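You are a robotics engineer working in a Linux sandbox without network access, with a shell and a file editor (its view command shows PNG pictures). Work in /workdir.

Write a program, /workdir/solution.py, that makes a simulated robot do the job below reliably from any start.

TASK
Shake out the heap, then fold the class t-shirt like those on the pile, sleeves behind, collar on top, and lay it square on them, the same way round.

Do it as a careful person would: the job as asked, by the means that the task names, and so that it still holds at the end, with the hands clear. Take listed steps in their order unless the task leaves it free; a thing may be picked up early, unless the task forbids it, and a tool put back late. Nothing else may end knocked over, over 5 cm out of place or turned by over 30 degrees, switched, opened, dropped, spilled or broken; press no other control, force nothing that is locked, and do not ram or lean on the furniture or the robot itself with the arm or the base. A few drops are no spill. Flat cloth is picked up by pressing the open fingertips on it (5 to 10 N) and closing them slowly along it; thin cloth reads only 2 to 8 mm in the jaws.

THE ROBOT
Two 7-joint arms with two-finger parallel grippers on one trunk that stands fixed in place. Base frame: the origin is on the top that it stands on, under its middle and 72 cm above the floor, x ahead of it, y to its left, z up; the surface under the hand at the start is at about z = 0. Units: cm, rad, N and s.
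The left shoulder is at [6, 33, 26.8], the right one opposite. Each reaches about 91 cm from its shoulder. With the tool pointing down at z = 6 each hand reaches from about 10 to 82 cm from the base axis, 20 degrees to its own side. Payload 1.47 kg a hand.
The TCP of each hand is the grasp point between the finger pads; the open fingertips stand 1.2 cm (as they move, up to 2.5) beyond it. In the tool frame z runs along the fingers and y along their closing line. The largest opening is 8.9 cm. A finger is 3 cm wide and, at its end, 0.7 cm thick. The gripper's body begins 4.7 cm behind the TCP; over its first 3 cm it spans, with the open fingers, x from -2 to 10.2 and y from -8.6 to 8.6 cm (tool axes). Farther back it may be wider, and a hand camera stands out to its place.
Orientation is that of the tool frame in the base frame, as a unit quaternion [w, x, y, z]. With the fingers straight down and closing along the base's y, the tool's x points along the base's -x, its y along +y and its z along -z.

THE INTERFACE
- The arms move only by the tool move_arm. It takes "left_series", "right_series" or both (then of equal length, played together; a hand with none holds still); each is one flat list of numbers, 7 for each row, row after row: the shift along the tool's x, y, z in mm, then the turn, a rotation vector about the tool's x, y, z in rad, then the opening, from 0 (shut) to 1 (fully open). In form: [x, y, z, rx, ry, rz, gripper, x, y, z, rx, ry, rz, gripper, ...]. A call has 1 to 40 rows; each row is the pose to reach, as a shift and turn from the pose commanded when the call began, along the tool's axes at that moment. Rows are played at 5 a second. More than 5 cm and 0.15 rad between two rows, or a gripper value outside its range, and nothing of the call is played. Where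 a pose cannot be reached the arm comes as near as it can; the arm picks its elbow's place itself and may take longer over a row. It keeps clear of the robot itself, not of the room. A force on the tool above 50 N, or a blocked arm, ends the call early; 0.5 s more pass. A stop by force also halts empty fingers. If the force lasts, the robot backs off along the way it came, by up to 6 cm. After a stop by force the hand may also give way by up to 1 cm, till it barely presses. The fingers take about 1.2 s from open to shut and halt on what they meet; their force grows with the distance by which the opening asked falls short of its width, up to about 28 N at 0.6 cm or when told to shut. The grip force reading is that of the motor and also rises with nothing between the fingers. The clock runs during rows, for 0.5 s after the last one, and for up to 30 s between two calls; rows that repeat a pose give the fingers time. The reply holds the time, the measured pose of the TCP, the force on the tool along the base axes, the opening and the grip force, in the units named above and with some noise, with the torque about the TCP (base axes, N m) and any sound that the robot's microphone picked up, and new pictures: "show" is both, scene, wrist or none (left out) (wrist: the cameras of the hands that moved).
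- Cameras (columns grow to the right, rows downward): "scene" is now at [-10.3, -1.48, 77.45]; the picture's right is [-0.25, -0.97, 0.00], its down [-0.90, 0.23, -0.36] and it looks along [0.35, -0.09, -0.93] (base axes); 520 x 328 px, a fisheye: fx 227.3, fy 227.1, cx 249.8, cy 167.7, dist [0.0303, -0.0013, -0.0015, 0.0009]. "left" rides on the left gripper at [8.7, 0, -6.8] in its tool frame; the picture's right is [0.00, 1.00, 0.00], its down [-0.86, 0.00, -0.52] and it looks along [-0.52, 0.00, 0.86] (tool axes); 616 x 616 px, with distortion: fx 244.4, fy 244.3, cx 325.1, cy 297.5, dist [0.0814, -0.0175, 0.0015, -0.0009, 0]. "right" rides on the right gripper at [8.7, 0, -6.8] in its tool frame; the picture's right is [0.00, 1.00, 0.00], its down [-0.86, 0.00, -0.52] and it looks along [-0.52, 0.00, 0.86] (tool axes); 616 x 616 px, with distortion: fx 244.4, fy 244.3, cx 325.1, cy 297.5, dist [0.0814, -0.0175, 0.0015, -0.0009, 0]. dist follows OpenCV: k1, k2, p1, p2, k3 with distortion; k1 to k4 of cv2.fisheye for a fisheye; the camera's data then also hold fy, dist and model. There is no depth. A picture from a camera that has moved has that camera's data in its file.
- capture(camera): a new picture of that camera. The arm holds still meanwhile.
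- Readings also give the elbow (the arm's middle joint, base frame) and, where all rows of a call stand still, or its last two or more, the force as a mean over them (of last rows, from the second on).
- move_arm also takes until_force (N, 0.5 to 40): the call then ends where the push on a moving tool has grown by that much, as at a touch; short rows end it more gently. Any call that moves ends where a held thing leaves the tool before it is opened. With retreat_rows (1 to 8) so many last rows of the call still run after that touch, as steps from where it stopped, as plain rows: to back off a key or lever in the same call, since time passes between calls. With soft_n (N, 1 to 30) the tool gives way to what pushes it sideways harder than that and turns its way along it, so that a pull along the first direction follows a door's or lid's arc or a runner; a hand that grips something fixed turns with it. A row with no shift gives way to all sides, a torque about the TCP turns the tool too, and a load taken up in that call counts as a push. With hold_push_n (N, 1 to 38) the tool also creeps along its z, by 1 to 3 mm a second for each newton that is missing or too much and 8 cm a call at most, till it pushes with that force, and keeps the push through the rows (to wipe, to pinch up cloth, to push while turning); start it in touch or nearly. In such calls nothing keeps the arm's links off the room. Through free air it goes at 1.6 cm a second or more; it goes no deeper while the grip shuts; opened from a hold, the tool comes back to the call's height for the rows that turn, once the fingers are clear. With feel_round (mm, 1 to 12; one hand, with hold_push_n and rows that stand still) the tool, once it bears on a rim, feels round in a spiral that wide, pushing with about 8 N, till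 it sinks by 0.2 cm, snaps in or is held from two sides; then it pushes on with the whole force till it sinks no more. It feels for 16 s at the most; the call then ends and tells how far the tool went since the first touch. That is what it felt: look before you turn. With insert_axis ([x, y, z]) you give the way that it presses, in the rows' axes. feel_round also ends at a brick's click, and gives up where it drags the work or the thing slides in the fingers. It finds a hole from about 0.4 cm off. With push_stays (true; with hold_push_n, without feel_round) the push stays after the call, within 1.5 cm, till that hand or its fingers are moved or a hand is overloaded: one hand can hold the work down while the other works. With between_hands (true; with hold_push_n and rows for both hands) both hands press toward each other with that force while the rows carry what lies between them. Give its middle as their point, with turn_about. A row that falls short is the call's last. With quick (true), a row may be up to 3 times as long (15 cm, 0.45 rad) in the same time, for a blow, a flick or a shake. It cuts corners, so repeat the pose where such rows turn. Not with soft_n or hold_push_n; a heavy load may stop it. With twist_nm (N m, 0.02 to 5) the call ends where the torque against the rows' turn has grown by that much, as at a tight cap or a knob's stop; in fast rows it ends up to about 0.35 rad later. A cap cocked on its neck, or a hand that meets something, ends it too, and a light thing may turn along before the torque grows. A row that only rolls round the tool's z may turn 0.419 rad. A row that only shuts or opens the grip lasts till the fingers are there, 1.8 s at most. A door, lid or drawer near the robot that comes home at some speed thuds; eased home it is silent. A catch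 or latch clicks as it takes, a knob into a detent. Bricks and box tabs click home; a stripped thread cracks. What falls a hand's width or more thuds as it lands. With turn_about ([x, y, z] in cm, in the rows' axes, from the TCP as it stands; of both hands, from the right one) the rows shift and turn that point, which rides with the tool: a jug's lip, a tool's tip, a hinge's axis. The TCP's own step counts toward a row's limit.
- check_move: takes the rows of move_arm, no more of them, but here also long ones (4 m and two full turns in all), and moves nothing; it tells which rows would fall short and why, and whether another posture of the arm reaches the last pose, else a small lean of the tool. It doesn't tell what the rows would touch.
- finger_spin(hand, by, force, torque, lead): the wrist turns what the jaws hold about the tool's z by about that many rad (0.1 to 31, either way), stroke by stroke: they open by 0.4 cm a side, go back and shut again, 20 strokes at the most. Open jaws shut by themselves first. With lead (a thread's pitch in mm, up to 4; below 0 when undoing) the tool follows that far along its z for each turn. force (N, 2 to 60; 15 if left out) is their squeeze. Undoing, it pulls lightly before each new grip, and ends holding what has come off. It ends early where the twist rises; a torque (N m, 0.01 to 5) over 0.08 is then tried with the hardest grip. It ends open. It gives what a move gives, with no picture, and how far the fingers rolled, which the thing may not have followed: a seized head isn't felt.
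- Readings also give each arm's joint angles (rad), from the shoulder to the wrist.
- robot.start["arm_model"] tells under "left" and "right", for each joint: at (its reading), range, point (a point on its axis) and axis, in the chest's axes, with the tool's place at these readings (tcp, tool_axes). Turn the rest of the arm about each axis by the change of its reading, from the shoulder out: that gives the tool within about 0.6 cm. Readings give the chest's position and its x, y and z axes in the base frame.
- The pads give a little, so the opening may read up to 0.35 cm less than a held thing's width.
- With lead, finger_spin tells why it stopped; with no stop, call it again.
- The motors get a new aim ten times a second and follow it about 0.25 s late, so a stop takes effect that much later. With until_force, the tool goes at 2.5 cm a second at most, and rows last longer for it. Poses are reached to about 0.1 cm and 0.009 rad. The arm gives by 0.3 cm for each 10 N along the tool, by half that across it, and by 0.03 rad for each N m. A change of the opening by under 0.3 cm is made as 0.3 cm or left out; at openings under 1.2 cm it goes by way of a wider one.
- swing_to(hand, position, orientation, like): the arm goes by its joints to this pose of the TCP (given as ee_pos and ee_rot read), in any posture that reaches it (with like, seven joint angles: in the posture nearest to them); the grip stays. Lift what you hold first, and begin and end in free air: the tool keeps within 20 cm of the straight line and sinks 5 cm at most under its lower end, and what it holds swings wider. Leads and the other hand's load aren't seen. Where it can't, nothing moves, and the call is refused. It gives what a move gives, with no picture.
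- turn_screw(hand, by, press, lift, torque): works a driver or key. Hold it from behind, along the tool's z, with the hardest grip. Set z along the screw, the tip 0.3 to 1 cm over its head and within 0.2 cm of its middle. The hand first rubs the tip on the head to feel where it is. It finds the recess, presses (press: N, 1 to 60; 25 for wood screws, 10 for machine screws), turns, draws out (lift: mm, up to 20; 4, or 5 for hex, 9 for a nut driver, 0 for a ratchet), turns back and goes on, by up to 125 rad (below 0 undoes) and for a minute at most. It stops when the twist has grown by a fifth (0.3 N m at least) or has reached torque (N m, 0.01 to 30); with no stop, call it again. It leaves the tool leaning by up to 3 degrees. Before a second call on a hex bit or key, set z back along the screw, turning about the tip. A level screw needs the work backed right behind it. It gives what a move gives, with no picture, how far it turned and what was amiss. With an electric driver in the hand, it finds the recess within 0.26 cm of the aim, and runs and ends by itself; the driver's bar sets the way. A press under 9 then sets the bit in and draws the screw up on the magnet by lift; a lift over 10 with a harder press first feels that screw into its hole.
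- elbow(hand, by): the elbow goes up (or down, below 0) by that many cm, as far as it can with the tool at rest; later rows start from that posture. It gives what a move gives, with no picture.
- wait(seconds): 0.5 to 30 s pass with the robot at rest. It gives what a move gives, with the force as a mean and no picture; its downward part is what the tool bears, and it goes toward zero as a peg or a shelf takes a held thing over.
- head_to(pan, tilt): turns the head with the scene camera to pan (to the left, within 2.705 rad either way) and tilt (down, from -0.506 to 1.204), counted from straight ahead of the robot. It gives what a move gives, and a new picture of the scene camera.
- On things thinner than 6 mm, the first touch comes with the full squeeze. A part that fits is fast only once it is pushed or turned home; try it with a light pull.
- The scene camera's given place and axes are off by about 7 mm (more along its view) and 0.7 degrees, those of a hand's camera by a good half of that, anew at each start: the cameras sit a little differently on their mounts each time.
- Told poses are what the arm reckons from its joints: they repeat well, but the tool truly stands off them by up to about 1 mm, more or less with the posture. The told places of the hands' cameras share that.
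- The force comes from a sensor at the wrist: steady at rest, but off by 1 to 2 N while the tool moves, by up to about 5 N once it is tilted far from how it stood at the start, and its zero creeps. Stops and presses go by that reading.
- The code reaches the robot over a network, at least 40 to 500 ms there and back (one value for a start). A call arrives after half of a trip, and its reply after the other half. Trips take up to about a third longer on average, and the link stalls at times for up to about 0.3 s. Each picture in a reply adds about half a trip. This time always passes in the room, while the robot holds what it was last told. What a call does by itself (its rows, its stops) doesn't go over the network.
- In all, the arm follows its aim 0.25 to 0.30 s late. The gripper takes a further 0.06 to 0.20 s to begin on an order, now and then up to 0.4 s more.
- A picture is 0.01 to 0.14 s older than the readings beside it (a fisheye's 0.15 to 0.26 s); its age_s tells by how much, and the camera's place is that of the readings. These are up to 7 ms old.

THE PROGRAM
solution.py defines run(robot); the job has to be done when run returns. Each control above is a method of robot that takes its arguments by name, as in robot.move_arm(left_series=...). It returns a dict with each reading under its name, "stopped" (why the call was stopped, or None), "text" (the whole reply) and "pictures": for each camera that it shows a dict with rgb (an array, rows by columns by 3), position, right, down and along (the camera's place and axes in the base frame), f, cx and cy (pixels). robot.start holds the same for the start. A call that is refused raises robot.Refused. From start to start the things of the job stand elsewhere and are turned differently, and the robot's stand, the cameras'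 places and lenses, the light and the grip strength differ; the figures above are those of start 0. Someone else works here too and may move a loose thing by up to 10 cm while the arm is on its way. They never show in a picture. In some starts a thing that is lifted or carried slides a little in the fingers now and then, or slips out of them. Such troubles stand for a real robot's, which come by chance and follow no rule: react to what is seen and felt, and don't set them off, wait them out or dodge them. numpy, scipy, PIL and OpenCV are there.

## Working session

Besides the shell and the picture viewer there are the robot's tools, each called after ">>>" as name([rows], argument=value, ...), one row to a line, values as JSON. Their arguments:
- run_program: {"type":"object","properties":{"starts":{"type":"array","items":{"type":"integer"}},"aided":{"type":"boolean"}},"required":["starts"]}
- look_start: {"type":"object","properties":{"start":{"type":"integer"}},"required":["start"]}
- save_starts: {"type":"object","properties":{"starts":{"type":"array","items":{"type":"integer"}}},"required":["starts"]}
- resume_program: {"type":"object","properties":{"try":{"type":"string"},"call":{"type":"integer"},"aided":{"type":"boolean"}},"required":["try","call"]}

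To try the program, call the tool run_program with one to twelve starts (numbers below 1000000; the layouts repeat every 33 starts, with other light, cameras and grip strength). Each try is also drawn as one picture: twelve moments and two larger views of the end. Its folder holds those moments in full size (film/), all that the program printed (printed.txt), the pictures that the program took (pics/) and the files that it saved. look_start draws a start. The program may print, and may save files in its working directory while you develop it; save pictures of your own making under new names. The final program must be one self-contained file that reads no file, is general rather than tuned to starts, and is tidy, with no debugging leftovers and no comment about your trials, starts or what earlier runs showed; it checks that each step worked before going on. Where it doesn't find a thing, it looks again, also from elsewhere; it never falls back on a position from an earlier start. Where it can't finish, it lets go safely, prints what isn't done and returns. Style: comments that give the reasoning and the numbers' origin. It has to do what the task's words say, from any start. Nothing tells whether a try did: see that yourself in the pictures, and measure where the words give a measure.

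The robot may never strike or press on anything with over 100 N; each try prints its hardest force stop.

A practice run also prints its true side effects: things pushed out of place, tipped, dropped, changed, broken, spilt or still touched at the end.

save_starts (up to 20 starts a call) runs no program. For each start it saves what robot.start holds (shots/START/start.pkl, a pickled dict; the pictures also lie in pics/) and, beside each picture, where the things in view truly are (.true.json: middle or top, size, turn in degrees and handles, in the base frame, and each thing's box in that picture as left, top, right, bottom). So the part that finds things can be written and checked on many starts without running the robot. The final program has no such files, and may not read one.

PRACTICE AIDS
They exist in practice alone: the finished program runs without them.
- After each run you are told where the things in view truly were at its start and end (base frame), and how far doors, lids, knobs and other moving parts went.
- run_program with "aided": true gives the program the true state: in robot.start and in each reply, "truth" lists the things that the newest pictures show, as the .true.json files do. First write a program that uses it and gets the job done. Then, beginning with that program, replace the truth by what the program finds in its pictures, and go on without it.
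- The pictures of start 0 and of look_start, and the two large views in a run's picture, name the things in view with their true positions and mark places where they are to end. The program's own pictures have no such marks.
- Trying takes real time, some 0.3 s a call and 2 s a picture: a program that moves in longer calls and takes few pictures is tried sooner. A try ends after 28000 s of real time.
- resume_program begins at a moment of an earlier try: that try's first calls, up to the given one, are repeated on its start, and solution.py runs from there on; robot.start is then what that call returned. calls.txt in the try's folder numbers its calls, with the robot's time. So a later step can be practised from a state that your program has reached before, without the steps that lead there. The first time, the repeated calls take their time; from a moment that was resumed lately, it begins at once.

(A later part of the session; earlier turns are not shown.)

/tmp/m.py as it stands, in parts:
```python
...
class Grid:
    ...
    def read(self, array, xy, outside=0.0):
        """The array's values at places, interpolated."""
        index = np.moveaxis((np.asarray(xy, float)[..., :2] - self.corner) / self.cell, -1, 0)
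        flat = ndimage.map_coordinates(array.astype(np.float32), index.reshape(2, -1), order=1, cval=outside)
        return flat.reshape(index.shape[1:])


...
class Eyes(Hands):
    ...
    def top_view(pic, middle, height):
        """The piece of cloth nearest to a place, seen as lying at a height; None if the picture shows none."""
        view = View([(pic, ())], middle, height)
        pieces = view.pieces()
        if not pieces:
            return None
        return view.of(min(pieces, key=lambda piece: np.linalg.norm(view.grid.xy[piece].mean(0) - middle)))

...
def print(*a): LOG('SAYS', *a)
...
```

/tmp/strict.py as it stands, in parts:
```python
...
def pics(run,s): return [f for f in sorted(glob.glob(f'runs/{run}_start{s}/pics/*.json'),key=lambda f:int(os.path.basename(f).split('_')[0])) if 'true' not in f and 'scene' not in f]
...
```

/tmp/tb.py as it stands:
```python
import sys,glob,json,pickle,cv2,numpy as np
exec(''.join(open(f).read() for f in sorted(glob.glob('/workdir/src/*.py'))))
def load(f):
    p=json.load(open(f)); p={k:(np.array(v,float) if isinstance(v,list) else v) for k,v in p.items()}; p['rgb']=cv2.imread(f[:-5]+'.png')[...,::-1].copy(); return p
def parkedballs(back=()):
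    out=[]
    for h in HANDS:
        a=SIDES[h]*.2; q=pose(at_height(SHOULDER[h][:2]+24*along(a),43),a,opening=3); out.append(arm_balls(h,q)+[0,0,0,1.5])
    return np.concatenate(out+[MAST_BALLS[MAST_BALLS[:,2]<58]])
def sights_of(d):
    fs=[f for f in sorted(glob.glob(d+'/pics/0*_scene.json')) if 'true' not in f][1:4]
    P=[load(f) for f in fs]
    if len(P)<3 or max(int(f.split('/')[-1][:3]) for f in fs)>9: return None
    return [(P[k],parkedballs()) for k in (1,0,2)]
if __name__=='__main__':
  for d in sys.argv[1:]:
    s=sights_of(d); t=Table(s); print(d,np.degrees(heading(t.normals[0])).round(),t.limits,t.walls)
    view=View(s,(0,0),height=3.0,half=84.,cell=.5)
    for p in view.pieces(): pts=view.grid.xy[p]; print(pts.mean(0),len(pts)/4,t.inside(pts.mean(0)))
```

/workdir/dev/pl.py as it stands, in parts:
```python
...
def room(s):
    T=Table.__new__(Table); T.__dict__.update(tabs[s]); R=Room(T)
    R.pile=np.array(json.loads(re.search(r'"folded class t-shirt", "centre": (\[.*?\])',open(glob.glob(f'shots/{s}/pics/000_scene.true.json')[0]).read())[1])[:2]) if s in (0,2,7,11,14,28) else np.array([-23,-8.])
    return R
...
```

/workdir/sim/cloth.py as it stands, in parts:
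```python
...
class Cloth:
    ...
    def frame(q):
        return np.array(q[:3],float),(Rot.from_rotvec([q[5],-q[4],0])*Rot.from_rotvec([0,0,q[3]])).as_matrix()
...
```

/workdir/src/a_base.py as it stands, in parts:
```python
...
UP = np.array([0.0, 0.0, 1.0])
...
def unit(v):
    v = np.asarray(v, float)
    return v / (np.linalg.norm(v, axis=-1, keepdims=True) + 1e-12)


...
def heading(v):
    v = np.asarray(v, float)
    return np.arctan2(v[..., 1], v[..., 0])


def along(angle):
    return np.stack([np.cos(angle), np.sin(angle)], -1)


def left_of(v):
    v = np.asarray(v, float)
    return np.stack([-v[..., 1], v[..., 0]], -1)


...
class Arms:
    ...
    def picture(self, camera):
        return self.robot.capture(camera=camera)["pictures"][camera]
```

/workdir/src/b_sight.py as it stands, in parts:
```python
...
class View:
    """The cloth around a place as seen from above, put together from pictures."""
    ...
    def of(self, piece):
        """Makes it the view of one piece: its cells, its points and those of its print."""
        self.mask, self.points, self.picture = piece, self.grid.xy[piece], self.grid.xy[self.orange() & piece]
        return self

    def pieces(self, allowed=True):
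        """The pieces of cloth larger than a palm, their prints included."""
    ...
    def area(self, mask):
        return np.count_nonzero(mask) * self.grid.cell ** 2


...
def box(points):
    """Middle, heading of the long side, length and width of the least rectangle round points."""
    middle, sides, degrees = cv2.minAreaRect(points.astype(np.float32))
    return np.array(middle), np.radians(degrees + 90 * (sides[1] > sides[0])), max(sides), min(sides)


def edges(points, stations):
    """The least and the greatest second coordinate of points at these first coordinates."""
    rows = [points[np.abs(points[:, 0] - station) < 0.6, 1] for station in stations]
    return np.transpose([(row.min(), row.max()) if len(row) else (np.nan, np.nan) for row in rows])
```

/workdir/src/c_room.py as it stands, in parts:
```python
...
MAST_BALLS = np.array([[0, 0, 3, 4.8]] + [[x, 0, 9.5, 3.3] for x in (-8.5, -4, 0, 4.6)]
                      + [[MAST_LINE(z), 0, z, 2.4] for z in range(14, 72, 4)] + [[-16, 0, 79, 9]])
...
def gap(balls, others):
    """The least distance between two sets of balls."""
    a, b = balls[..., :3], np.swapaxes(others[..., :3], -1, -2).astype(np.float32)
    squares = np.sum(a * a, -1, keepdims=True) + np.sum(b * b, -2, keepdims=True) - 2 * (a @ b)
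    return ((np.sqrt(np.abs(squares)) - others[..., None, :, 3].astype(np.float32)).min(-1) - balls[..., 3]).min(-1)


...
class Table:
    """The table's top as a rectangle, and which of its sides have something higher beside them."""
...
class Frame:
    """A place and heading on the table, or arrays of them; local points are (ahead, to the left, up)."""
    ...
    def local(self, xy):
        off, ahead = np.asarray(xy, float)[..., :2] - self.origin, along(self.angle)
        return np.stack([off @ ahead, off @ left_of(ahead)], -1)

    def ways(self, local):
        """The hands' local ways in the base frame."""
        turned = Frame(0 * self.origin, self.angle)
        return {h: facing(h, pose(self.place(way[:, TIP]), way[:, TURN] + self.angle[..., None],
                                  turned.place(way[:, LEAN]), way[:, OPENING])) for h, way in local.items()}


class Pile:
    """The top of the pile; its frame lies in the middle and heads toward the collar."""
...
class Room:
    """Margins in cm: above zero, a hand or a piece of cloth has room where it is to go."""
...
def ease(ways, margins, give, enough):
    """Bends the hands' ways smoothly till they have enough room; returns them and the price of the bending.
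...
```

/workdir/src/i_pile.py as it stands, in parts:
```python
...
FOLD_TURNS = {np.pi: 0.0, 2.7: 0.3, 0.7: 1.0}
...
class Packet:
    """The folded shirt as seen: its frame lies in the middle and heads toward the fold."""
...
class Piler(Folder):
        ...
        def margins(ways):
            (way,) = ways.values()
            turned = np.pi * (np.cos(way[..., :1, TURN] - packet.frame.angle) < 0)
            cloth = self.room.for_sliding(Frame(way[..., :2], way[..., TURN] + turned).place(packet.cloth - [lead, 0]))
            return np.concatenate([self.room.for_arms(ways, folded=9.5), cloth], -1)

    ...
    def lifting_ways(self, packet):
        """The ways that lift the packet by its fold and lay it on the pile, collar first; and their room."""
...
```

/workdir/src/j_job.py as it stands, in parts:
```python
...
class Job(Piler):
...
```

View /workdir/v/a.jpg

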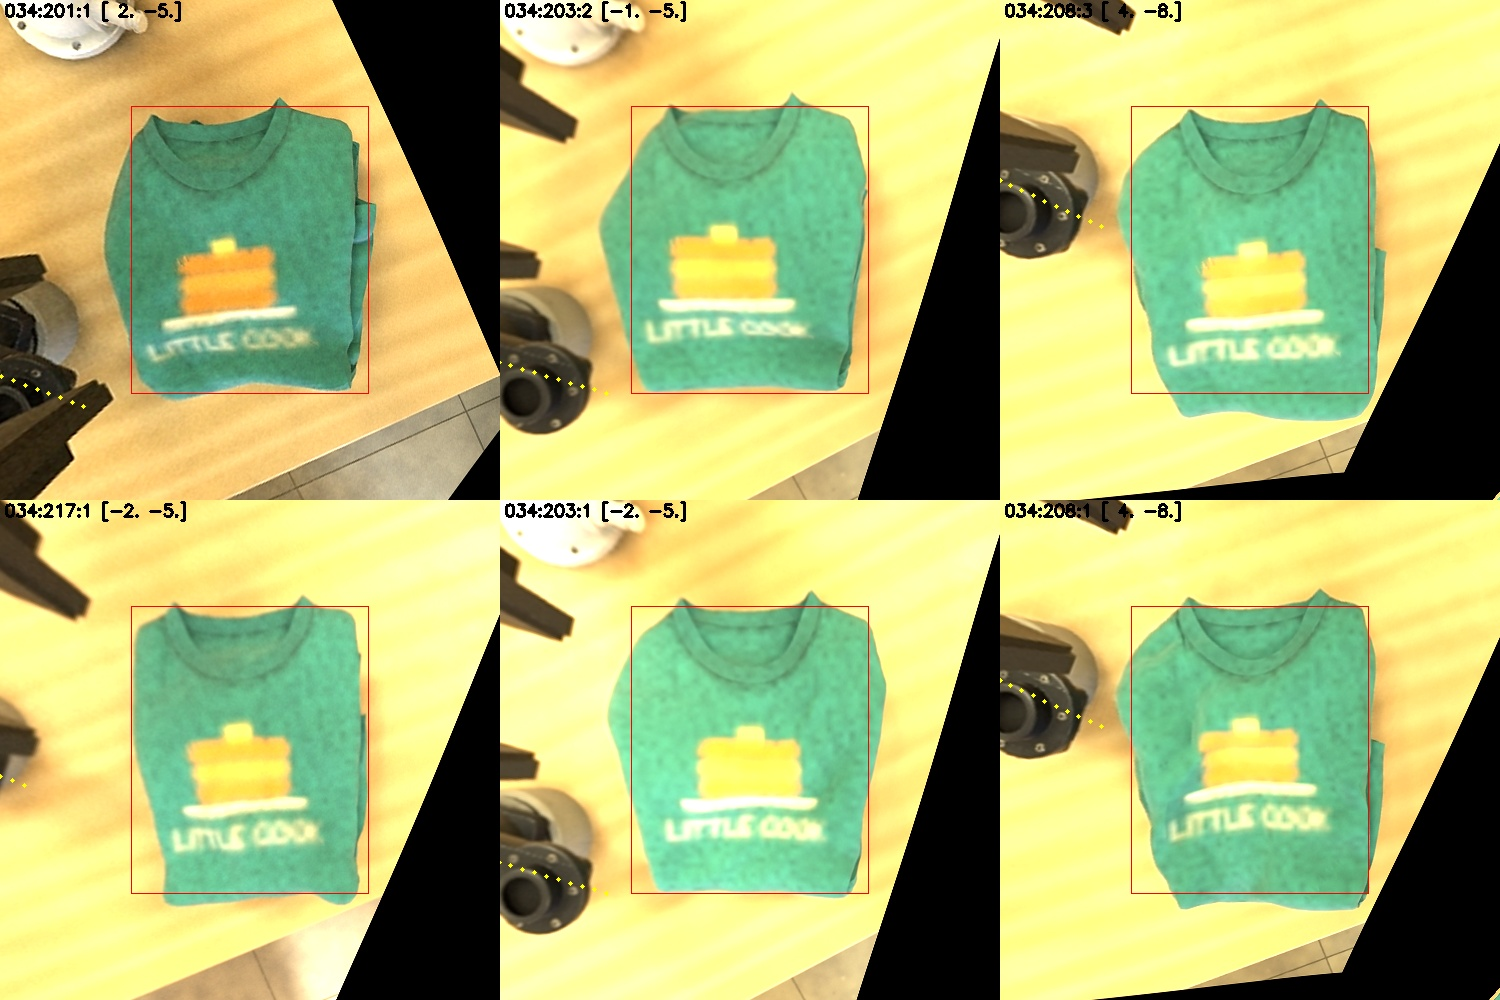

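```bash
cd /workdir; cat > /tmp/lw.py <<'E'
import sys,re,os; sys.path.insert(0,'/tmp')
from tb import *
from strict import pics
class Rob:
    class Refused(Exception): pass
def setup(run,s):
    pile,mid,neck=eval(open(f'/tmp/d{run}.txt').read())[s]
    fs=pics(run,s); fr=Frame(pile[:2],np.radians(pile[2]+90))
    for f in fs[-2:-6:-1]:
        p=load(f); V=View([(p,())],p['position'][:2],1.8); c=[q for q in V.pieces(np.linalg.norm(V.grid.xy-fr.origin,axis=-1)>13) if V.area(q)>300]
        if c:
            V.of(c[0]); m,a,l,ww=box(V.points); a+=np.pi*((V.picture.mean(0)-m)@along(a)<0); pk=Packet(V,Frame(m,a)); break
    r=Rob(); r.start=pickle.load(open(f'/workdir/shots/{s%33}/start.pkl','rb'))
    j=Job(r); j.room=Room(Table(sights_of(f'runs/{run}_start{s}'))); j.room.pile=Pile(fr,21.4,17.6,6.2)
    return j,pk
if __name__=='__main__':
  np.set_printoptions(linewidth=200,precision=1,suppress=True)
  for arg in sys.argv[1:]:
    run,s=arg.split(':'); j,pk=setup(run,int(s)); ways,room=j.lifting_ways(pk)
    L,R=ways['left'],ways['right']
    print(arg,'room',round(float(room),1),'pile',j.room.pile.frame.origin,np.degrees(j.room.pile.frame.angle).round())
    for a,b in zip(L,R):
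        pts=np.array([a[:3]+(b[:3]-a[:3])*t-UP*d for t in np.linspace(-.15,1.15,9) for d in np.linspace(0,21,8)]); pts[:,2]=np.maximum(pts[:,2],0)
        g=gap(np.c_[pts,0*pts[:,0]],MAST_BALLS)
        print('  L',a[:3],'%4.0f'%np.degrees(a[3]),a[4:6].round(2),' R',b[:3],'%4.0f'%np.degrees(b[3]),b[4:6].round(2),'span %.1f head %.0f gap %.1f'%(np.linalg.norm(a[:3]-b[:3]),np.degrees(heading(a[:2]-b[:2])),g))
E
python3 /tmp/lw.py 034:201 034:203 034:208 034:217 034:214 034:199; grep -n "def swing" -A22 src/f_open.py; grep -n "def abreast" -A12 src/f_open.py
```

```text
034:201 room -0.7 pile [-20.  -16.3] -70.0
  L [-12.   21.6   0.6] -152 [ 0. -0.]  R [-14.4   9.4   0.6]  251 [0.1 0.2] span 12.4 head 79 gap 10.0
  L [-12.   21.6   4. ] -159 [ 0.3 -0.2]  R [-14.4   9.4   4. ]  247 [0.5 0.3] span 12.4 head 79 gap 8.0
  L [-12.   21.6  12. ] -155 [ 0.2 -0.2]  R [-14.4   9.4  12. ]  250 [0.4 0.2] span 12.4 head 79 gap 6.6
  L [-12.   21.6  21. ] -150 [ 0.1 -0.2]  R [-14.4   9.4  21. ]  253 [0.4 0.2] span 12.4 head 79 gap 6.6
  L [-12.   21.6  26. ] -146 [ 0.1 -0.2]  R [-14.4   9.4  26. ]  255 [0.3 0.2] span 12.4 head 79 gap 6.7
  L [-18.2   9.8  28.9] -159 [ 0.2 -0.3]  R [-23.6  -1.3  28.9]  242 [ 0.3 -0. ] span 12.4 head 64 gap 9.8
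  L [-20.4  -2.3  30.9] -173 [ 0.3 -0.5]  R [-28.5 -11.8  30.9]  230 [ 0.3 -0.1] span 12.4 head 49 gap 7.4
  L [-17.  -14.8  30.9] -188 [ 0.4 -0.7]  R [-27.3 -21.9  30.9]  216 [ 0.3 -0.2] span 12.4 head 35 gap 12.1
  L [ -9.9 -27.5  30.9] -202 [ 0.6 -0.9]  R [-21.6 -31.7  30.9]  203 [ 0.4 -0.3] span 12.4 head 20 gap 23.5
  L [ -9.9 -27.5  28.4] -202 [ 0.6 -0.9]  R [-21.6 -31.7  28.4]  203 [ 0.4 -0.3] span 12.4 head 20 gap 23.5
  L [-11.2 -24.   24.9] -202 [ 0.5 -0.9]  R [-22.8 -28.2  24.9]  203 [ 0.4 -0.4] span 12.4 head 20 gap 20.0
  L [-12.4 -20.4  21.4] -202 [ 0.4 -0.9]  R [-24.1 -24.7  21.4]  203 [ 0.3 -0.4] span 12.4 head 20 gap 16.6
  L [-13.7 -16.9  18. ] -202 [ 0.2 -0.9]  R [-25.4 -21.2  18. ]  202 [ 0.3 -0.3] span 12.4 head 20 gap 13.4
  L [-15.  -13.4  14.5] -203 [ 0.1 -0.9]  R [-26.7 -17.7  14.5]  202 [ 0.3 -0.3] span 12.4 head 20 gap 10.4
  L [-16.3  -9.9  11. ] -202 [ 0.1 -0.6]  R [-28.  -14.2  11. ]  201 [ 0.2 -0.3] span 12.4 head 20 gap 7.9
  L [-17.5  -6.4   7.5] -202 [ 0.  -0.5]  R [-29.2 -10.7   7.5]  201 [ 0.2 -0.2] span 12.4 head 20 gap 6.2
034:203 room -0.9 pile [-19.7 -14.2] -74.0
  L [-12.3  21.8   0.6] -148 [ 0. -0.]  R [-13.2   8.9   0.6]  250 [0.1 0.1] span 12.9 head 86 gap 9.0
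  L [-12.3  21.8   4. ] -157 [ 0.4 -0.4]  R [-13.2   8.9   4. ]  257 [0.5 0.1] span 12.9 head 86 gap 6.8
  L [-12.3  21.8  12. ] -151 [ 0.3 -0.3]  R [-13.2   8.9  12. ]  254 [0.5 0.1] span 12.9 head 86 gap 5.2
  L [-12.3  21.8  21. ] -145 [ 0.3 -0.3]  R [-13.2   8.9  21. ]  250 [0.5 0.1] span 12.9 head 86 gap 5.2
  L [-12.3  21.8  26.1] -141 [ 0.2 -0.2]  R [-13.2   8.9  26.1]  246 [0.4 0.2] span 12.9 head 86 gap 5.3
  L [-18.3  10.6  29.1] -156 [ 0.3 -0.4]  R [-23.1  -1.4  29.1]  227 [0.3 0. ] span 12.9 head 68 gap 9.8
  L [-20.5  -1.2  31.2] -173 [ 0.4 -0.5]  R [-28.6 -11.3  31.2]  209 [ 0.3 -0. ] span 12.9 head 51 gap 7.5
  L [-17.1 -13.5  31.2] -189 [ 0.5 -0.7]  R [-27.9 -20.6  31.2]  191 [ 0.4 -0.1] span 12.9 head 33 gap 11.0
  L [-10.1 -26.1  31.2] -205 [ 0.6 -1. ]  R [-22.5 -29.7  31.2]  174 [ 0.6 -0.3] span 12.9 head 16 gap 22.3
  L [-10.1 -26.1  28.7] -204 [ 0.6 -0.9]  R [-22.5 -29.7  28.7]  174 [ 0.5 -0.2] span 12.9 head 16 gap 22.3
  L [-11.2 -22.5  25.1] -204 [ 0.5 -0.9]  R [-23.6 -26.   25.1]  173 [ 0.5 -0.3] span 12.9 head 16 gap 18.7
  L [-12.2 -18.8  21.6] -204 [ 0.3 -0.9]  R [-24.6 -22.4  21.6]  173 [ 0.5 -0.3] span 12.9 head 16 gap 15.1
  L [-13.2 -15.2  18.1] -205 [ 0.2 -0.9]  R [-25.7 -18.8  18.1]  173 [ 0.4 -0.2] span 12.9 head 16 gap 11.7
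  L [-14.3 -11.6  14.6] -207 [ 0.1 -0.8]  R [-26.7 -15.1  14.6]  172 [ 0.4 -0.1] span 12.9 head 16 gap 8.5
  L [-15.3  -8.   11. ] -206 [ 0.  -0.6]  R [-27.7 -11.5  11. ]  172 [ 0.3 -0.2] span 12.9 head 16 gap 5.7
  L [-16.4  -4.3   7.5] -206 [-0.  -0.5]  R [-28.8  -7.9   7.5]  172 [ 0.2 -0.1] span 12.9 head 16 gap 4.1
034:208 room 1.2 pile [-23.4  -3.1] -66.0
  L [-33.9 -26.6   0.6] -108 [-0.  -0.1]  R [-28.8 -37.8   0.6]  297 [-0.1  0.1] span 12.4 head 114 gap 33.9
  L [-33.9 -26.6   4. ] -110 [-0.1 -0.3]  R [-28.8 -37.8   4. ]  298 [-0.1  0.2] span 12.4 head 114 gap 33.2
  L [-33.9 -26.6  12. ] -108 [-0.2 -0.3]  R [-28.8 -37.8  12. ]  297 [-0.1  0.1] span 12.4 head 114 gap 32.8
  L [-33.9 -26.6  21. ] -107 [-0.2 -0.2]  R [-28.8 -37.8  21. ]  296 [-0.   0.1] span 12.4 head 114 gap 32.8
  L [-33.9 -26.6  25.9] -107 [-0.1 -0.2]  R [-28.8 -37.8  25.9]  296 [-0.1  0.1] span 12.4 head 114 gap 32.9
  L [-35.4 -22.   28.8] -130 [-0.1 -0.3]  R [-35.  -34.3  28.8]  274 [-0.  0.] span 12.4 head 92 gap 30.3
  L [-32.6 -18.3  30.7] -154 [ 0.  -0.3]  R [-37.  -29.9  30.7]  252 [ 0.1 -0.1] span 12.4 head 69 gap 25.4
  L [-24.3 -15.5  30.7] -177 [ 0.2 -0.5]  R [-32.9 -24.5  30.7]  230 [ 0.3 -0.1] span 12.4 head 47 gap 17.0
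  L [-12.6 -13.5  30.7] -200 [ 0.3 -0.7]  R [-23.9 -18.5  30.7]  208 [ 0.5 -0.3] span 12.4 head 24 gap 9.6
  L [-12.6 -13.5  28.2] -200 [ 0.3 -0.7]  R [-23.9 -18.5  28.2]  208 [ 0.4 -0.3] span 12.4 head 24 gap 9.6
  L [-14.1 -10.1  24.8] -199 [ 0.3 -0.7]  R [-25.4 -15.1  24.8]  207 [ 0.4 -0.3] span 12.4 head 24 gap 6.8
  L [-15.6  -6.7  21.3] -199 [ 0.2 -0.7]  R [-26.9 -11.7  21.3]  207 [ 0.4 -0.4] span 12.4 head 24 gap 4.7
  L [-17.1  -3.3  17.9] -199 [ 0.1 -0.7]  R [-28.4  -8.3  17.9]  206 [ 0.4 -0.4] span 12.4 head 24 gap 4.1
  L [-18.6   0.1  14.4] -199 [ 0.  -0.7]  R [-29.9  -5.   14.4]  206 [ 0.4 -0.3] span 12.4 head 24 gap 5.2
  L [-20.1   3.5  11. ] -198 [ 0.  -0.6]  R [-31.4  -1.6  11. ]  205 [ 0.3 -0.3] span 12.4 head 24 gap 7.6
  L [-21.6   6.8   7.5] -198 [-0.  -0.5]  R [-32.9   1.8   7.5]  205 [ 0.2 -0.2] span 12.4 head 24 gap 10.6
034:217 room 0.1 pile [-27.5  -9.4] -68.0
  L [-12.   23.5   0.6] -255 [-0.   0.1]  R [-14.   11.7   0.6]  249 [0.  0.2] span 11.9 head 81 gap 11.3
  L [-12.   23.5   4. ] -255 [0.2 0.2]  R [-14.   11.7   4. ]  241 [0.3 0.3] span 11.9 head 81 gap 9.5
  L [-12.   23.5  12. ] -254 [0.1 0.2]  R [-14.   11.7  12. ]  245 [0.3 0.3] span 11.9 head 81 gap 8.2
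  L [-12.   23.5  21. ] -254 [0.1 0.1]  R [-14.   11.7  21. ]  250 [0.3 0.2] span 11.9 head 81 gap 8.2
  L [-12.   23.5  26.2] -252 [0.1 0.1]  R [-14.   11.7  26.2]  254 [0.4 0.1] span 11.9 head 81 gap 8.3
  L [-20.1  13.   29.3] -264 [ 0.2 -0.2]  R [-25.    2.1  29.3]  242 [ 0.4 -0.2] span 11.9 head 66 gap 12.7
  L [-24.2   2.1  31.3] -275 [ 0.3 -0.5]  R [-31.7  -7.3  31.3]  230 [ 0.3 -0.4] span 11.9 head 51 gap 11.7
  L [-22.7  -9.1  31.3] -286 [ 0.4 -0.7]  R [-32.3 -16.3  31.3]  217 [ 0.4 -0.5] span 11.9 head 37 gap 11.8
  L [-17.4 -20.6  31.3] -298 [ 0.6 -1. ]  R [-28.4 -25.   31.3]  203 [ 0.5 -0.7] span 11.9 head 22 gap 17.9
  L [-17.4 -20.6  28.8] -297 [ 0.6 -1. ]  R [-28.4 -25.   28.8]  203 [ 0.5 -0.7] span 11.9 head 22 gap 17.9
  L [-18.8 -17.   25.3] -300 [ 0.5 -1. ]  R [-29.9 -21.5  25.3]  203 [ 0.5 -0.7] span 11.9 head 22 gap 15.2
  L [-20.2 -13.5  21.7] -304 [ 0.4 -0.9]  R [-31.3 -18.   21.7]  203 [ 0.4 -0.7] span 11.9 head 22 gap 13.0
  L [-21.6 -10.   18.2] -307 [ 0.4 -0.9]  R [-32.7 -14.5  18.2]  203 [ 0.4 -0.7] span 11.9 head 22 gap 11.5
  L [-23.1  -6.5  14.6] -308 [ 0.3 -0.8]  R [-34.1 -10.9  14.6]  202 [ 0.3 -0.6] span 11.9 head 22 gap 10.9
  L [-24.5  -2.9  11.1] -310 [ 0.3 -0.6]  R [-35.6  -7.4  11.1]  202 [ 0.2 -0.5] span 11.9 head 22 gap 11.3
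  L [-25.9   0.6   7.5] -310 [ 0.2 -0.5]  R [-37.   -3.9   7.5]  202 [ 0.2 -0.3] span 11.9 head 22 gap 12.6
034:214 room 1.2 pile [-23.7  -7.3] -48.0
  L [-15.2  24.6   0.6] -257 [ 0. -0.]  R [-18.2  11.    0.6]  233 [-0. -0.] span 13.9 head 78 gap 12.9
  L [-15.2  24.6   4. ] -257 [ 0. -0.]  R [-18.2  11.    4. ]  233 [ 0. -0.] span 13.9 head 78 gap 11.3
  L [-15.2  24.6  12. ] -257 [ 0. -0.]  R [-18.2  11.   12. ]  233 [ 0.1 -0. ] span 13.9 head 78 gap 10.2
  L [-15.2  24.6  21. ] -257 [ 0. -0.]  R [-18.2  11.   21. ]  233 [ 0.1 -0. ] span 13.9 head 78 gap 10.2
  L [-15.2  24.6  25.8] -257 [0.1 0. ]  R [-18.2  11.   25.8]  233 [0.1 0. ] span 13.9 head 78 gap 10.3
  L [-20.8  15.3  28.6] -265 [ 0.3 -0.1]  R [-25.8   2.4  28.6]  224 [ 0.2 -0.1] span 13.9 head 69 gap 13.8
  L [-22.3   5.9  30.5] -274 [ 0.5 -0.2]  R [-29.3  -6.   30.5]  215 [ 0.3 -0.1] span 13.9 head 60 gap 11.6
  L [-18.   -3.6  30.5] -282 [ 0.7 -0.4]  R [-26.8 -14.3  30.5]  206 [ 0.4 -0.2] span 13.9 head 51 gap 5.2
  L [ -9.7 -13.2  30.5] -291 [ 0.9 -0.6]  R [-20.  -22.5  30.5]  198 [ 0.5 -0.3] span 13.9 head 42 gap 8.6
  L [ -9.7 -13.2  28. ] -291 [ 0.9 -0.6]  R [-20.  -22.5  28. ]  198 [ 0.5 -0.3] span 13.9 head 42 gap 8.6
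  L [-12.2 -10.5  24.6] -292 [ 0.7 -0.5]  R [-22.5 -19.8  24.6]  198 [ 0.5 -0.3] span 13.9 head 42 gap 6.1
  L [-14.6  -7.8  21.2] -292 [ 0.6 -0.5]  R [-24.9 -17.1  21.2]  197 [ 0.5 -0.4] span 13.9 head 42 gap 4.6
  L [-17.1  -5.1  17.8] -293 [ 0.4 -0.4]  R [-27.4 -14.3  17.8]  197 [ 0.4 -0.4] span 13.9 head 42 gap 4.7
  L [-19.6  -2.3  14.3] -293 [ 0.3 -0.4]  R [-29.9 -11.6  14.3]  197 [ 0.4 -0.4] span 13.9 head 42 gap 6.3
  L [-22.    0.4  10.9] -293 [ 0.3 -0.3]  R [-32.3  -8.9  10.9]  197 [ 0.3 -0.3] span 13.9 head 42 gap 8.9
  L [-24.5   3.1   7.5] -293 [ 0.2 -0.3]  R [-34.8  -6.1   7.5]  197 [ 0.2 -0.3] span 13.9 head 42 gap 11.9
034:199 room -0.4 pile [-26.2 -18.1] -49.0
  L [-12.6  22.6   0.6] -253 [ 0. -0.]  R [-14.4   9.9   0.6]  238 [0. 0.] span 12.9 head 82 gap 10.1
  L [-12.6  22.6   4. ] -254 [ 0.1 -0.1]  R [-14.4   9.9   4. ]  239 [ 0.2 -0.1] span 12.9 head 82 gap 8.2
  L [-12.6  22.6  12. ] -254 [ 0.  -0.1]  R [-14.4   9.9  12. ]  238 [ 0.2 -0.1] span 12.9 head 82 gap 6.8
  L [-12.6  22.6  21. ] -254 [-0.1 -0.2]  R [-14.4   9.9  21. ]  238 [ 0.3 -0.2] span 12.9 head 82 gap 6.8
  L [-12.6  22.6  26.5] -253 [-0.1 -0.1]  R [-14.4   9.9  26.5]  238 [ 0.3 -0.2] span 12.9 head 82 gap 6.8
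  L [-19.5  10.9  29.7] -263 [ 0.1 -0.3]  R [-23.6  -1.3  29.7]  228 [ 0.4 -0.3] span 12.9 head 72 gap 10.6
  L [-22.3  -1.   31.9] -272 [ 0.3 -0.4]  R [-28.5 -12.3  31.9]  217 [ 0.5 -0.4] span 12.9 head 62 gap 9.7
  L [-19.4 -13.   31.9] -282 [ 0.6 -0.6]  R [-27.4 -23.1  31.9]  207 [ 0.6 -0.5] span 12.9 head 51 gap 11.8
  L [-12.4 -25.3  31.9] -291 [ 0.8 -0.8]  R [-22.1 -33.7  31.9]  197 [ 0.8 -0.7] span 12.9 head 41 gap 20.9
  L [-12.4 -25.3  29.4] -292 [ 0.8 -0.8]  R [-22.1 -33.7  29.4]  197 [ 0.7 -0.6] span 12.9 head 41 gap 20.9
  L [-15.  -22.3  25.8] -292 [ 0.7 -0.8]  R [-24.7 -30.8  25.8]  196 [ 0.7 -0.6] span 12.9 head 41 gap 18.4
  L [-17.5 -19.4  22.1] -293 [ 0.6 -0.8]  R [-27.3 -27.8  22.1]  196 [ 0.6 -0.6] span 12.9 head 41 gap 16.3
  L [-20.1 -16.4  18.5] -294 [ 0.5 -0.7]  R [-29.8 -24.9  18.5]  196 [ 0.6 -0.6] span 12.9 head 41 gap 14.9
  L [-22.7 -13.5  14.8] -294 [ 0.4 -0.6]  R [-32.4 -22.   14.8]  196 [ 0.5 -0.5] span 12.9 head 41 gap 14.3
  L [-25.2 -10.6  11.2] -294 [ 0.3 -0.4]  R [-34.9 -19.   11.2]  196 [ 0.4 -0.4] span 12.9 head 41 gap 14.6
  L [-27.8  -7.6   7.5] -294 [ 0.2 -0.3]  R [-37.5 -16.1   7.5]  196 [ 0.2 -0.2] span 12.9 head 41 gap 15.7
29:def swing(start, goal):
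30-    """Ways of two hands with cloth between them: they rise first, and their distance changes evenly."""
31-    shares, risen = np.array([0, 0.25, 0.5, 0.75, 1]), [0.5, 0.8, 1, 1, 1]
32-    spans = [(poses["left"] - poses["right"])[:2] for poses in (start, goal)]
33-    angles = heading(spans[0]) + shares * wrap(heading(spans[1]) - heading(spans[0]))
34-    halves = np.interp(shares, [0, 1], np.linalg.norm(spans, axis=1))[:, None] / 2 * along(angles)
35-    ways = {h: resampled([start[h], goal[h]], shares) for h in HANDS}
36-    middles = (ways["left"] + ways["right"])[:, :2] / 2
37-    return {h: changed(ways[h], tip=at_height(middles + s * halves, np.interp(risen, [0, 1], [start[h][Z], goal[h][Z]])))
38-            for h, s in SIDES.items()}
39-
40-
41-def chord(points, angle, apart):
42-    """The line between the cloth's corners to either side of a heading, as a frame across it; and its length."""
43-    left, right = (corner(points, along(angle + turn))[0] for turn in (apart, -apart))
44-    return Frame((left + right) / 2, heading(left - right) - np.pi / 2), np.linalg.norm(left - right)
45-
46-
47-def usable(plans):
48-    """Of {side: (margin, plan)}, the plans with the best first; leaning hands win back up to 3.5 cm of margin."""
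49-    sides = sorted(plans, key=lambda side: -plans[side][0])
50-    return {side: plans[side][1] for side in sides if side == sides[0] or plans[side][0] > -3.5}
51-
24:def abreast(track, half, side, turns):
25-    """Local ways of both hands, the left one on the given side; turns count from facing each other."""
26-    return {h: beside(track, s * side * half, turn - s * side * np.pi / 2) for (h, s), turn in zip(SIDES.items(), turns)}
27-
28-
29-def swing(start, goal):
30-    """Ways of two hands with cloth between them: they rise first, and their distance changes evenly."""
31-    shares, risen = np.array([0, 0.25, 0.5, 0.75, 1]), [0.5, 0.8, 1, 1, 1]
32-    spans = [(poses["left"] - poses["right"])[:2] for poses in (start, goal)]
33-    angles = heading(spans[0]) + shares * wrap(heading(spans[1]) - heading(spans[0]))
34-    halves = np.interp(shares, [0, 1], np.linalg.norm(spans, axis=1))[:, None] / 2 * along(angles)
35-    ways = {h: resampled([start[h], goal[h]], shares) for h in HANDS}
36-    middles = (ways["left"] + ways["right"])[:, :2] / 2
```

```bash
cd /workdir; cat > /tmp/lw2.py <<'E'
import sys,re,os; sys.path.insert(0,'/tmp')
from lw import *
np.set_printoptions(linewidth=200,precision=1,suppress=True)
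for run in sys.argv[1:]:
  for s,(pile,mid,neck) in eval(open(f'/tmp/d{run}.txt').read()).items():
    j,pk=setup(run,int(s)); ways,room=j.lifting_ways(pk)
    L,R=ways['left'],ways['right']; fr=j.room.pile.frame
    fs=pics(run,s); pic=load(fs[-1]); level=7.85
    v=Eyes.top_view(pic,fr.origin,level); eye=fr.local(pic['position']); loc=fr.local(v.points)
    loc=eye+(loc-eye)*(1+.06*loc[:,:1]/(pic['position'][2]-level)); 
    e=edges(loc,[-9,-4.5,0,4,7])
    def T(a,b,k): 
        inward=(b-a)[k,:2]; fold=left_of(inward)*np.sign(left_of((b-a)[0,:2])@along(pk.frame.angle)); c=along(a[k,3]); return np.arctan2(c@unit(fold),c@unit(inward))%(2*np.pi)
    print(run,s,'L%2d'%(s%33),'room %.1f'%room,'turn L',np.array([T(L,R,k) for k in (0,3,8,15)]),'R',np.array([T(R,L,k) for k in (0,3,8,15)]),'lean %.1f %.1f'%tuple(np.linalg.norm(w[8,4:6]) for w in (L,R)),'left edge',e[1],'right',e[0])
E
python3 /tmp/lw2.py 034 033; grep -n "turns count\|0\.7" /workdir/src/i_pile.py | head; grep -l "" runs/031*/log.txt runs/032*/log.txt 2>/dev/null | while read f; do echo $f $(grep "lifting_ways" $f | tail -1) $(grep ONPILE $f | head -1); done
```

```text
034 198 L 0 room 1.0 turn L [2.7 2.7 2.6 2.7] R [3.  3.  3.2 3.1] lean 1.0 0.7 left edge [7.7 8.1 8.5 9.2 9.6] right [-6.8 -7.2 -7.5 -7.8 -7.8]
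034 199 L 1 room -0.4 turn L [2.7 2.7 2.7 2.7] R [2.7 2.7 2.7 2.7] lean 1.2 1.0 left edge [7.1 8.3 8.9 9.5 9.6] right [-8.5 -8.3 -8.5 -8.5 -8.5]
034 201 L 3 room -0.7 turn L [0.9 0.8 0.7 0.7] R [3.  3.  3.2 3.2] lean 1.1 0.5 left edge [ 9.1 10.4 11.5 10.8  9.8] right [-8.5 -8.9 -9.7 -9.9 -8.5]
034 202 L 4 room 0.0 turn L [2.7 2.7 2.5 2.7] R [2.9 2.9 3.2 3.1] lean 1.1 1.1 left edge [ 8.4  9.  10.3 10.5 10.9] right [-7.5 -7.7 -7.8 -8.  -7.9]
034 203 L 5 room -0.9 turn L [0.9 0.9 0.7 0.7] R [2.9 2.9 2.8 2.7] lean 1.1 0.6 left edge [ 8.1  9.4 10.6 11.1  9.8] right [ -8.6  -9.1 -10.  -10.7 -10.3]
034 204 L 6 room 1.2 turn L [3.1 3.1 3.  3.1] R [2.7 2.7 2.7 2.7] lean 1.1 0.7 left edge [7.5 8.1 8.7 9.1 9.1] right [ -9.9  -9.5 -10.1 -10.2 -10.1]
034 205 L 7 room 0.5 turn L [2.7 2.7 2.6 2.7] R [3.1 3.1 3.1 3.1] lean 0.2 0.1 left edge [ 9.2  9.4  9.5  9.8 10. ] right [-7.7 -7.7 -8.1 -8.8 -8.5]
034 208 L10 room 1.2 turn L [0.7 0.7 0.8 0.7] R [3.2 3.2 3.2 3.2] lean 0.7 0.6 left edge [ 7.6  8.5  9.3 10.5  9.7] right [ -9.8 -10.5 -10.5  -9.7  -9.9]
034 214 L16 room 1.2 turn L [2.7 2.7 2.7 2.7] R [2.7 2.7 2.7 2.7] lean 1.1 0.6 left edge [7.7 8.2 8.9 9.  9.2] right [-8.9 -9.  -9.9 -9.6 -9.1]
034 217 L19 room 0.1 turn L [2.7 2.7 2.4 2.7] R [2.9 3.  3.2 3.1] lean 1.1 0.9 left edge [6.7 8.  9.  9.1 9.1] right [-8.4 -9.2 -9.2 -8.7 -8.7]
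034 223 L25 room 1.4 turn L [3.1 3.1 3.1 3.1] R [2.7 2.7 2.7 2.7] lean 1.1 1.0 left edge [6.7 7.4 8.3 8.8 8.9] right [-10.3 -10.  -10.6 -11.2 -11. ]
034 227 L29 room -0.2 turn L [2.7 2.7 2.6 2.7] R [2.9 2.9 3.2 3.1] lean 1.2 0.4 left edge [7.  7.4 8.3 9.1 9.4] right [-8.6 -9.1 -9.2 -9.3 -9.4]
033 206 L 8 room 1.4 turn L [3.1 3.1 3.1 3.1] R [2.7 2.7 2.7 2.7] lean 1.0 0.7 left edge [6.8 7.2 8.1 9.1 9.1] right [ -9.7 -10.1 -10.8 -11.1 -11.1]
033 215 L17 room 1.3 turn L [3.1 3.1 3.1 3.1] R [2.7 2.7 2.7 2.7] lean 0.7 0.7 left edge [6.3 7.  7.8 8.3 8.5] right [ -9.8  -9.5  -9.9 -10.  -10.2]
033 221 L23 room -0.3 turn L [3.1 3.1 2.9 3.1] R [3.  3.  3.1 3.1] lean 1.1 0.8 left edge [7.  7.4 8.2 8.6 8.8] right [-8.7 -8.3 -8.9 -8.2 -8. ]
033 226 L28 room 0.9 turn L [2.7 2.7 2.6 2.7] R [3.1 3.1 3.1 3.1] lean 0.2 0.1 left edge [ 8.4  8.9  9.6 10.2 10.2] right [-8.2 -8.7 -8.9 -8.5 -8.5]
033 229 L31 room -0.4 turn L [2.7 2.7 2.7 2.7] R [2.8 2.8 2.7 2.7] lean 1.2 0.3 left edge [6.7 7.2 8.2 8.5 8.5] right [-8.8 -8.4 -8.8 -8.8 -8.9]
033 207 L 9 room 0.6 turn L [2.7 2.7 2.5 2.7] R [2.9 3.  3.2 3.1] lean 1.1 0.2 left edge [6.8 7.3 7.8 8.1 8.1] right [ -8.9  -9.   -9.8 -10.4 -10.9]
033 212 L14 room 1.0 turn L [2.7 2.7 2.6 2.7] R [3.  3.  3.1 3.1] lean 0.7 0.4 left edge [ 7.6  8.2  9.2 10.  10.1] right [-7.5 -7.9 -9.  -8.9 -8.9]
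033 230 L32 room 0.9 turn L [3.1 3.1 3.  3.1] R [3.  3.  3.1 3.1] lean 1.1 0.7 left edge [7.5 7.8 8.5 9.1 8.7] right [-8.2 -8.7 -8.8 -8.8 -8.7]
033 200 L 2 room 0.6 turn L [2.7 2.7 2.5 2.7] R [2.9 3.  3.2 3.1] lean 1.1 1.0 left edge [8.2 9.1 9.1 9.1 9.1] right [-6.6 -7.  -7.4 -7.7 -7.8]
033 218 L20 room 0.9 turn L [2.7 2.7 2.6 2.7] R [2.9 3.  3.1 3.1] lean 1.1 1.1 left edge [6.7 7.7 8.7 9.7 9.8] right [-8.8 -8.8 -9.6 -9.6 -9.6]
033 224 L26 room 1.3 turn L [3.1 3.  3.1 3.1] R [3.1 3.1 3.1 3.1] lean 0.9 0.7 left edge [6.6 7.  8.4 9.3 8.9] right [ -8.8  -9.4  -9.6 -10.  -10.1]
033 211 L13 room 0.6 turn L [2.7 2.7 2.7 2.7] R [2.8 2.8 2.7 2.7] lean 1.1 0.9 left edge [6.9 7.4 8.5 9.3 9.5] right [-8.6 -8.7 -9.2 -9.4 -9. ]
10:FOLD_TURNS = {np.pi: 0.0, 2.7: 0.3, 0.7: 1.0}
44:        turns count from the cameras facing each other, round toward the fold; lean swings the fingertips toward the collar.
90:                             gate.angle + share ** 2 * wrap(frames.angle - gate.angle)) for share in (0.4, 0.7, 1)]
97:                return (wrong_side + 0.7 * np.abs(wrap(frames.angle + np.pi - pile.frame.angle))
191:            for lean in (0, 0.35, 0.7, 1.0):
192:                target = Frame(pile.frame.place([0, -0.75 * lean * mast_side]), angle)
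229:                  "is rumpled": view.roughness() < 12 and len(view.picture) > 0.7 * len(packet.view.picture)}
240:            stroke = pile.frame.place([at_height(off * (1 - share / 0.7) - 3 * unit(off), pile.height + 1) for share in (0, 1)])
runs/031_start168/log.txt room lifting_ways lr 66 -0.7 lean0 0.18 ONPILE t=504 off -0.0,1.3 ext 11.1,10.5 11.3,9.2 LW 22.4,19.8 w 18.9,19.8,20.3,19.2,18.0 rough 5
runs/031_start174/log.txt room lifting_ways lr 49 0.1 lean0 0.10 ONPILE t=388 off -0.7,0.8 ext 11.3,10.5 11.7,9.7 LW 23.0,20.2 w 18.5,19.4,20.5,19.9,20.1 rough 6
runs/031_start177/log.txt room lifting_ways lr 50 0.2 lean0 0.07 ONPILE t=677 off -0.1,1.0 ext 11.7,9.8 12.0,8.5 LW 23.7,18.2 w 16.7,17.4,18.1,18.7,18.6 rough 6
runs/031_start179/log.txt
runs/031_start181/log.txt room lifting_ways lr 54 0.9 lean0 0.08 ONPILE t=426 off 0.1,1.0 ext 11.1,9.5 11.3,8.5 LW 22.5,18.0 w 17.2,17.3,18.2,18.4,18.6 rough 5
runs/031_start184/log.txt room lifting_ways lr 51 0.2 lean0 0.14 ONPILE t=595 off -0.5,1.5 ext 10.5,9.9 10.8,8.0 LW 21.3,18.0 w 15.6,16.1,17.7,18.4,18.8 rough 6
runs/031_start185/log.txt room lifting_ways lr 50 0.9 lean0 0.17 ONPILE t=460 off 1.0,1.5 ext 12.2,9.9 10.8,8.4 LW 23.0,18.3 w 15.4,16.1,17.5,18.7,19.0 rough 9
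runs/031_start189/log.txt room lifting_ways lr 62 -0.1 lean0 0.20 ONPILE t=477 off -0.5,0.7 ext 11.1,10.4 11.9,9.8 LW 23.0,20.2 w 17.4,19.2,20.8,20.7,19.3 rough 5
runs/031_start191/log.txt room lifting_ways lr 38 1.1 lean0 0.03 ONPILE t=604 off 0.1,0.9 ext 11.1,10.8 11.5,10.3 LW 22.6,21.1 w 16.9,18.3,20.1,22.2,21.3 rough 7
runs/031_start192/log.txt room lifting_ways lr 42 0.9 lean0 0.05 ONPILE t=706 off 0.3,0.2 ext 12.0,9.3 11.3,9.2 LW 23.3,18.5 w 17.2,17.6,18.7,19.0,19.2 rough 6
runs/031_start194/log.txt room lifting_ways lr 50 -0.3 lean0 0.13 ONPILE t=417 off 0.6,0.2 ext 10.9,8.2 9.9,8.7 LW 20.9,16.9 w 15.4,15.4,16.6,16.9,17.4 rough 6
runs/031_start197/log.txt room lifting_ways lr 50 0.8 lean0 0.15 ONPILE t=390 off -1.5,1.1 ext 9.8,9.2 12.5,9.3 LW 22.4,18.5 w 16.6,18.3,18.9,18.5,18.7 rough 10
runs/032_start179/log.txt
```

```bash
cd /workdir; ls sim | head; cat > /tmp/lw3.py <<'E'
import sys,re,os; sys.path.insert(0,'/tmp')
import lw
from lw import *
import tb
np.set_printoptions(linewidth=220,precision=1,suppress=True)
names='wall below handmast armmast base reach j1 roll lean'.split()
for arg in sys.argv[1:]:
    run,s=arg.split(':'); j,pk=setup(run,int(s)); got={}
    ch=j.choose
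    def grab(options,costs,give,**k): got.update(o=options,c=costs,g=give); return 0,options[0],0
    j.choose=grab
    tb.FOLD_TURNS.clear(); tb.FOLD_TURNS.update({np.pi:0,2.7:0,2.2:0,0.7:0,0.35:0,0:0,-0.44:0,-0.8:0})
    j.lifting_ways(pk); keys=list(itertools.product((1,-1),tb.FOLD_TURNS,tb.FOLD_TURNS,(0,.35,.7,1.)))
    print('==',arg)
    for tl in tb.FOLD_TURNS:
        ks=[k for k,key in enumerate(keys) if key[1]==tl and key[2] in (np.pi,2.7)]
        sc=[np.minimum(j.margins(got['o'][k]).min(-1),1.5) for k in ks]; order=np.argsort([-(x.min()+x.mean()) for x in sc])[:4]
        res=[]
        for o in order:
            w,price=ease(got['o'][ks[o]],j.margins,got['g'],1.5); m=j.margins(w); res.append((m.min()-price*.5,m.min(),price,keys[ks[o]],m))
        _,room,price,key,m=max(res,key=lambda r:r[0]); r,c=np.unravel_index(m.argmin(),m.shape)
        print('  left %.2f'%tl,np.array(key),'room %.1f price %.1f'%(room,price),'row',r,('L-'+names[c] if c<9 else 'R-'+names[c-9] if c<18 else 'each other'),m.min(-1))
E
OMP_NUM_THREADS=1 python3 /tmp/lw3.py 034:201 034:203 & OMP_NUM_THREADS=1 python3 /tmp/lw3.py 034:208 > /tmp/o208.txt; wait; cat /tmp/o208.txt
```

```text
cloth.py
ops.py
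t1.py
t2.py
== 034:201
  left 3.14 [1.  3.1 2.7 0.3] room -8.0 price 1.3 row 0 each other [-8.  -1.4 -4.2 -6.8 -3.4 -1.7  0.3  2.3  1.5  1.5  1.4  1.5  1.5  1.5  0.9  0.2]
  left 2.70 [-1.   2.7  3.1  0.7] room -2.4 price 2.0 row 9 L-armmast [ 0.2  1.4  1.5  1.5  1.   1.5  1.5  1.3 -2.3 -2.4 -0.4  0.8  1.6  1.6  1.2  1.4]
  left 2.20 [-1.   2.2  2.7  1. ] room -2.2 price 1.5 row 9 L-armmast [ 0.   1.5  1.5  1.5  1.3  1.4  1.4  1.3 -2.  -2.2 -0.5  0.7  1.8  2.9  1.5  1.4]
  left 0.70 [-1.   0.7  3.1  0.7] room -0.7 price 1.2 row 0 R-handmast [-0.7  1.5  1.5  1.5  1.1  1.6  1.5  1.4  1.4  1.4  1.5  1.4  1.5  1.5  1.4  1.4]
  left 0.35 [-1.   0.3  3.1  1. ] room -1.0 price 1.9 row 0 R-handmast [-1.   1.9  1.9  1.5  1.2  1.3  1.4  1.4  1.2  1.4  1.4  1.4  1.5  1.4  1.4  1.4]
  left 0.00 [-1.   0.   3.1  0.7] room -0.9 price 1.7 row 0 R-handmast [-0.9  1.5  1.5  1.5  1.5  1.7  1.9  1.2  0.7  1.4  1.5  1.4  1.4  1.2  1.2  1.3]
  left -0.44 [-1.  -0.4  3.1  1. ] room -0.1 price 1.2 row 0 R-handmast [-0.1  1.5  1.5  1.5  1.4  1.6  1.5  1.5  1.1  1.3  1.4  1.4  1.5  1.5  1.4  1.4]
  left -0.80 [-1.  -0.8  3.1  0.7] room 0.4 price 0.9 row 0 R-handmast [0.4 1.5 1.5 1.5 1.4 1.5 1.4 1.4 1.2 1.4 1.4 1.2 1.5 1.3 1.4 1.5]
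== 034:203
  left 3.14 [1.  3.1 2.7 0.3] room -8.5 price 0.4 row 0 each other [-8.5 -0.6 -0.2 -1.8 -2.2 -7.9 -7.4  0.1  1.5  1.5  1.5  1.5  1.5  0.1 -1.  -0.7]
  left 2.70 [-1.   2.7  2.7  1. ] room -1.9 price 3.4 row 8 L-armmast [-0.   1.4  1.5  1.5  0.5  1.5  1.4  1.4 -1.9 -1.3  0.3  1.1  2.   0.7  1.3  1.1]
  left 2.20 [-1.   2.2  2.7  1. ] room -2.2 price 1.7 row 9 L-armmast [-0.3  1.5  1.5  1.5  1.4  1.3  1.5  2.5 -1.3 -2.2  0.4  1.3  2.   1.3  1.4  1.3]
  left 0.70 [-1.   0.7  2.7  1. ] room -0.8 price 1.8 row 0 R-handmast [-0.8  1.5  1.5  1.5  1.3  1.4  1.5  1.5  1.3  1.4  1.4  1.5  1.5  1.5  1.4  1.4]
  left 0.35 [-1.   0.3  2.7  0.7] room -1.1 price 2.3 row 0 R-handmast [-1.1  1.9  1.5  1.5  1.4  1.4  1.5  1.4  1.   1.5  1.3  1.4  1.4  1.5  1.4  1.3]
  left 0.00 [-1.   0.   2.7  1. ] room -1.2 price 2.1 row 0 R-handmast [-1.2  1.4  1.5  1.5  1.5  1.5  1.5  1.4  0.6  1.1  1.3  1.2  1.4  1.4  1.4  1.2]
  left -0.44 [-1.  -0.4  2.7  1. ] room -0.9 price 0.5 row 0 R-handmast [-0.9  1.4  1.5  1.5  1.3  1.5  2.   1.5 -0.   0.2  0.7  1.1  1.5  1.5  1.4  1.4]
  left -0.80 [-1.  -0.8  2.7  0.7] room 0.1 price 0.9 row 0 R-handmast [0.1 1.5 1.5 1.5 1.4 1.5 1.4 1.5 1.  1.3 1.2 1.3 1.5 1.4 1.4 1.5]
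== 034:208
  left 3.14 [-1.   3.1  3.1  1. ] room 0.9 price 1.9 row 8 L-handmast [1.  1.5 1.5 1.5 1.5 1.3 1.2 1.5 0.9 1.3 1.5 1.4 1.5 1.1 1.3 1.2]
  left 2.70 [-1.   2.7  3.1  1. ] room 0.0 price 0.5 row 0 L-reach [0.  1.3 1.5 1.5 1.3 1.5 1.5 1.4 1.  1.4 1.4 1.5 1.5 1.6 1.5 1.5]
  left 2.20 [-1.   2.2  3.1  1. ] room 0.6 price 0.3 row 0 L-reach [0.6 1.5 1.5 1.5 1.3 1.5 1.5 1.5 1.3 1.4 1.6 1.8 1.6 1.5 1.5 1.4]
  left 0.70 [-1.   0.7  3.1  1. ] room 1.2 price 0.6 row 0 each other [1.2 1.5 1.5 1.5 1.4 1.4 1.5 1.5 1.3 1.5 1.4 1.5 1.9 2.6 1.4 1.4]
  left 0.35 [-1.   0.3  3.1  0.3] room 1.2 price 1.0 row 0 each other [1.2 1.5 1.5 1.5 1.4 1.3 1.4 1.5 1.4 1.5 1.4 1.5 1.5 2.6 1.4 1.4]
  left 0.00 [-1.   0.   3.1  0.7] room 1.2 price 0.8 row 0 L-reach [1.2 1.5 1.5 1.5 1.4 1.5 1.4 1.5 1.3 1.4 1.5 1.5 1.7 2.3 1.3 1.4]
  left -0.44 [-1.  -0.4  2.7  0.3] room 0.0 price 0.7 row 0 L-reach [0.  1.3 1.5 1.5 1.5 1.4 1.5 1.5 1.2 1.1 1.4 1.3 1.5 1.8 1.5 1.4]
  left -0.80 [-1.  -0.8  3.1  1. ] room 0.3 price 0.6 row 0 L-reach [0.3 1.4 1.5 1.5 1.5 1.5 1.5 1.5 1.3 1.5 1.5 1.5 1.8 1.9 1.5 1.4]
```

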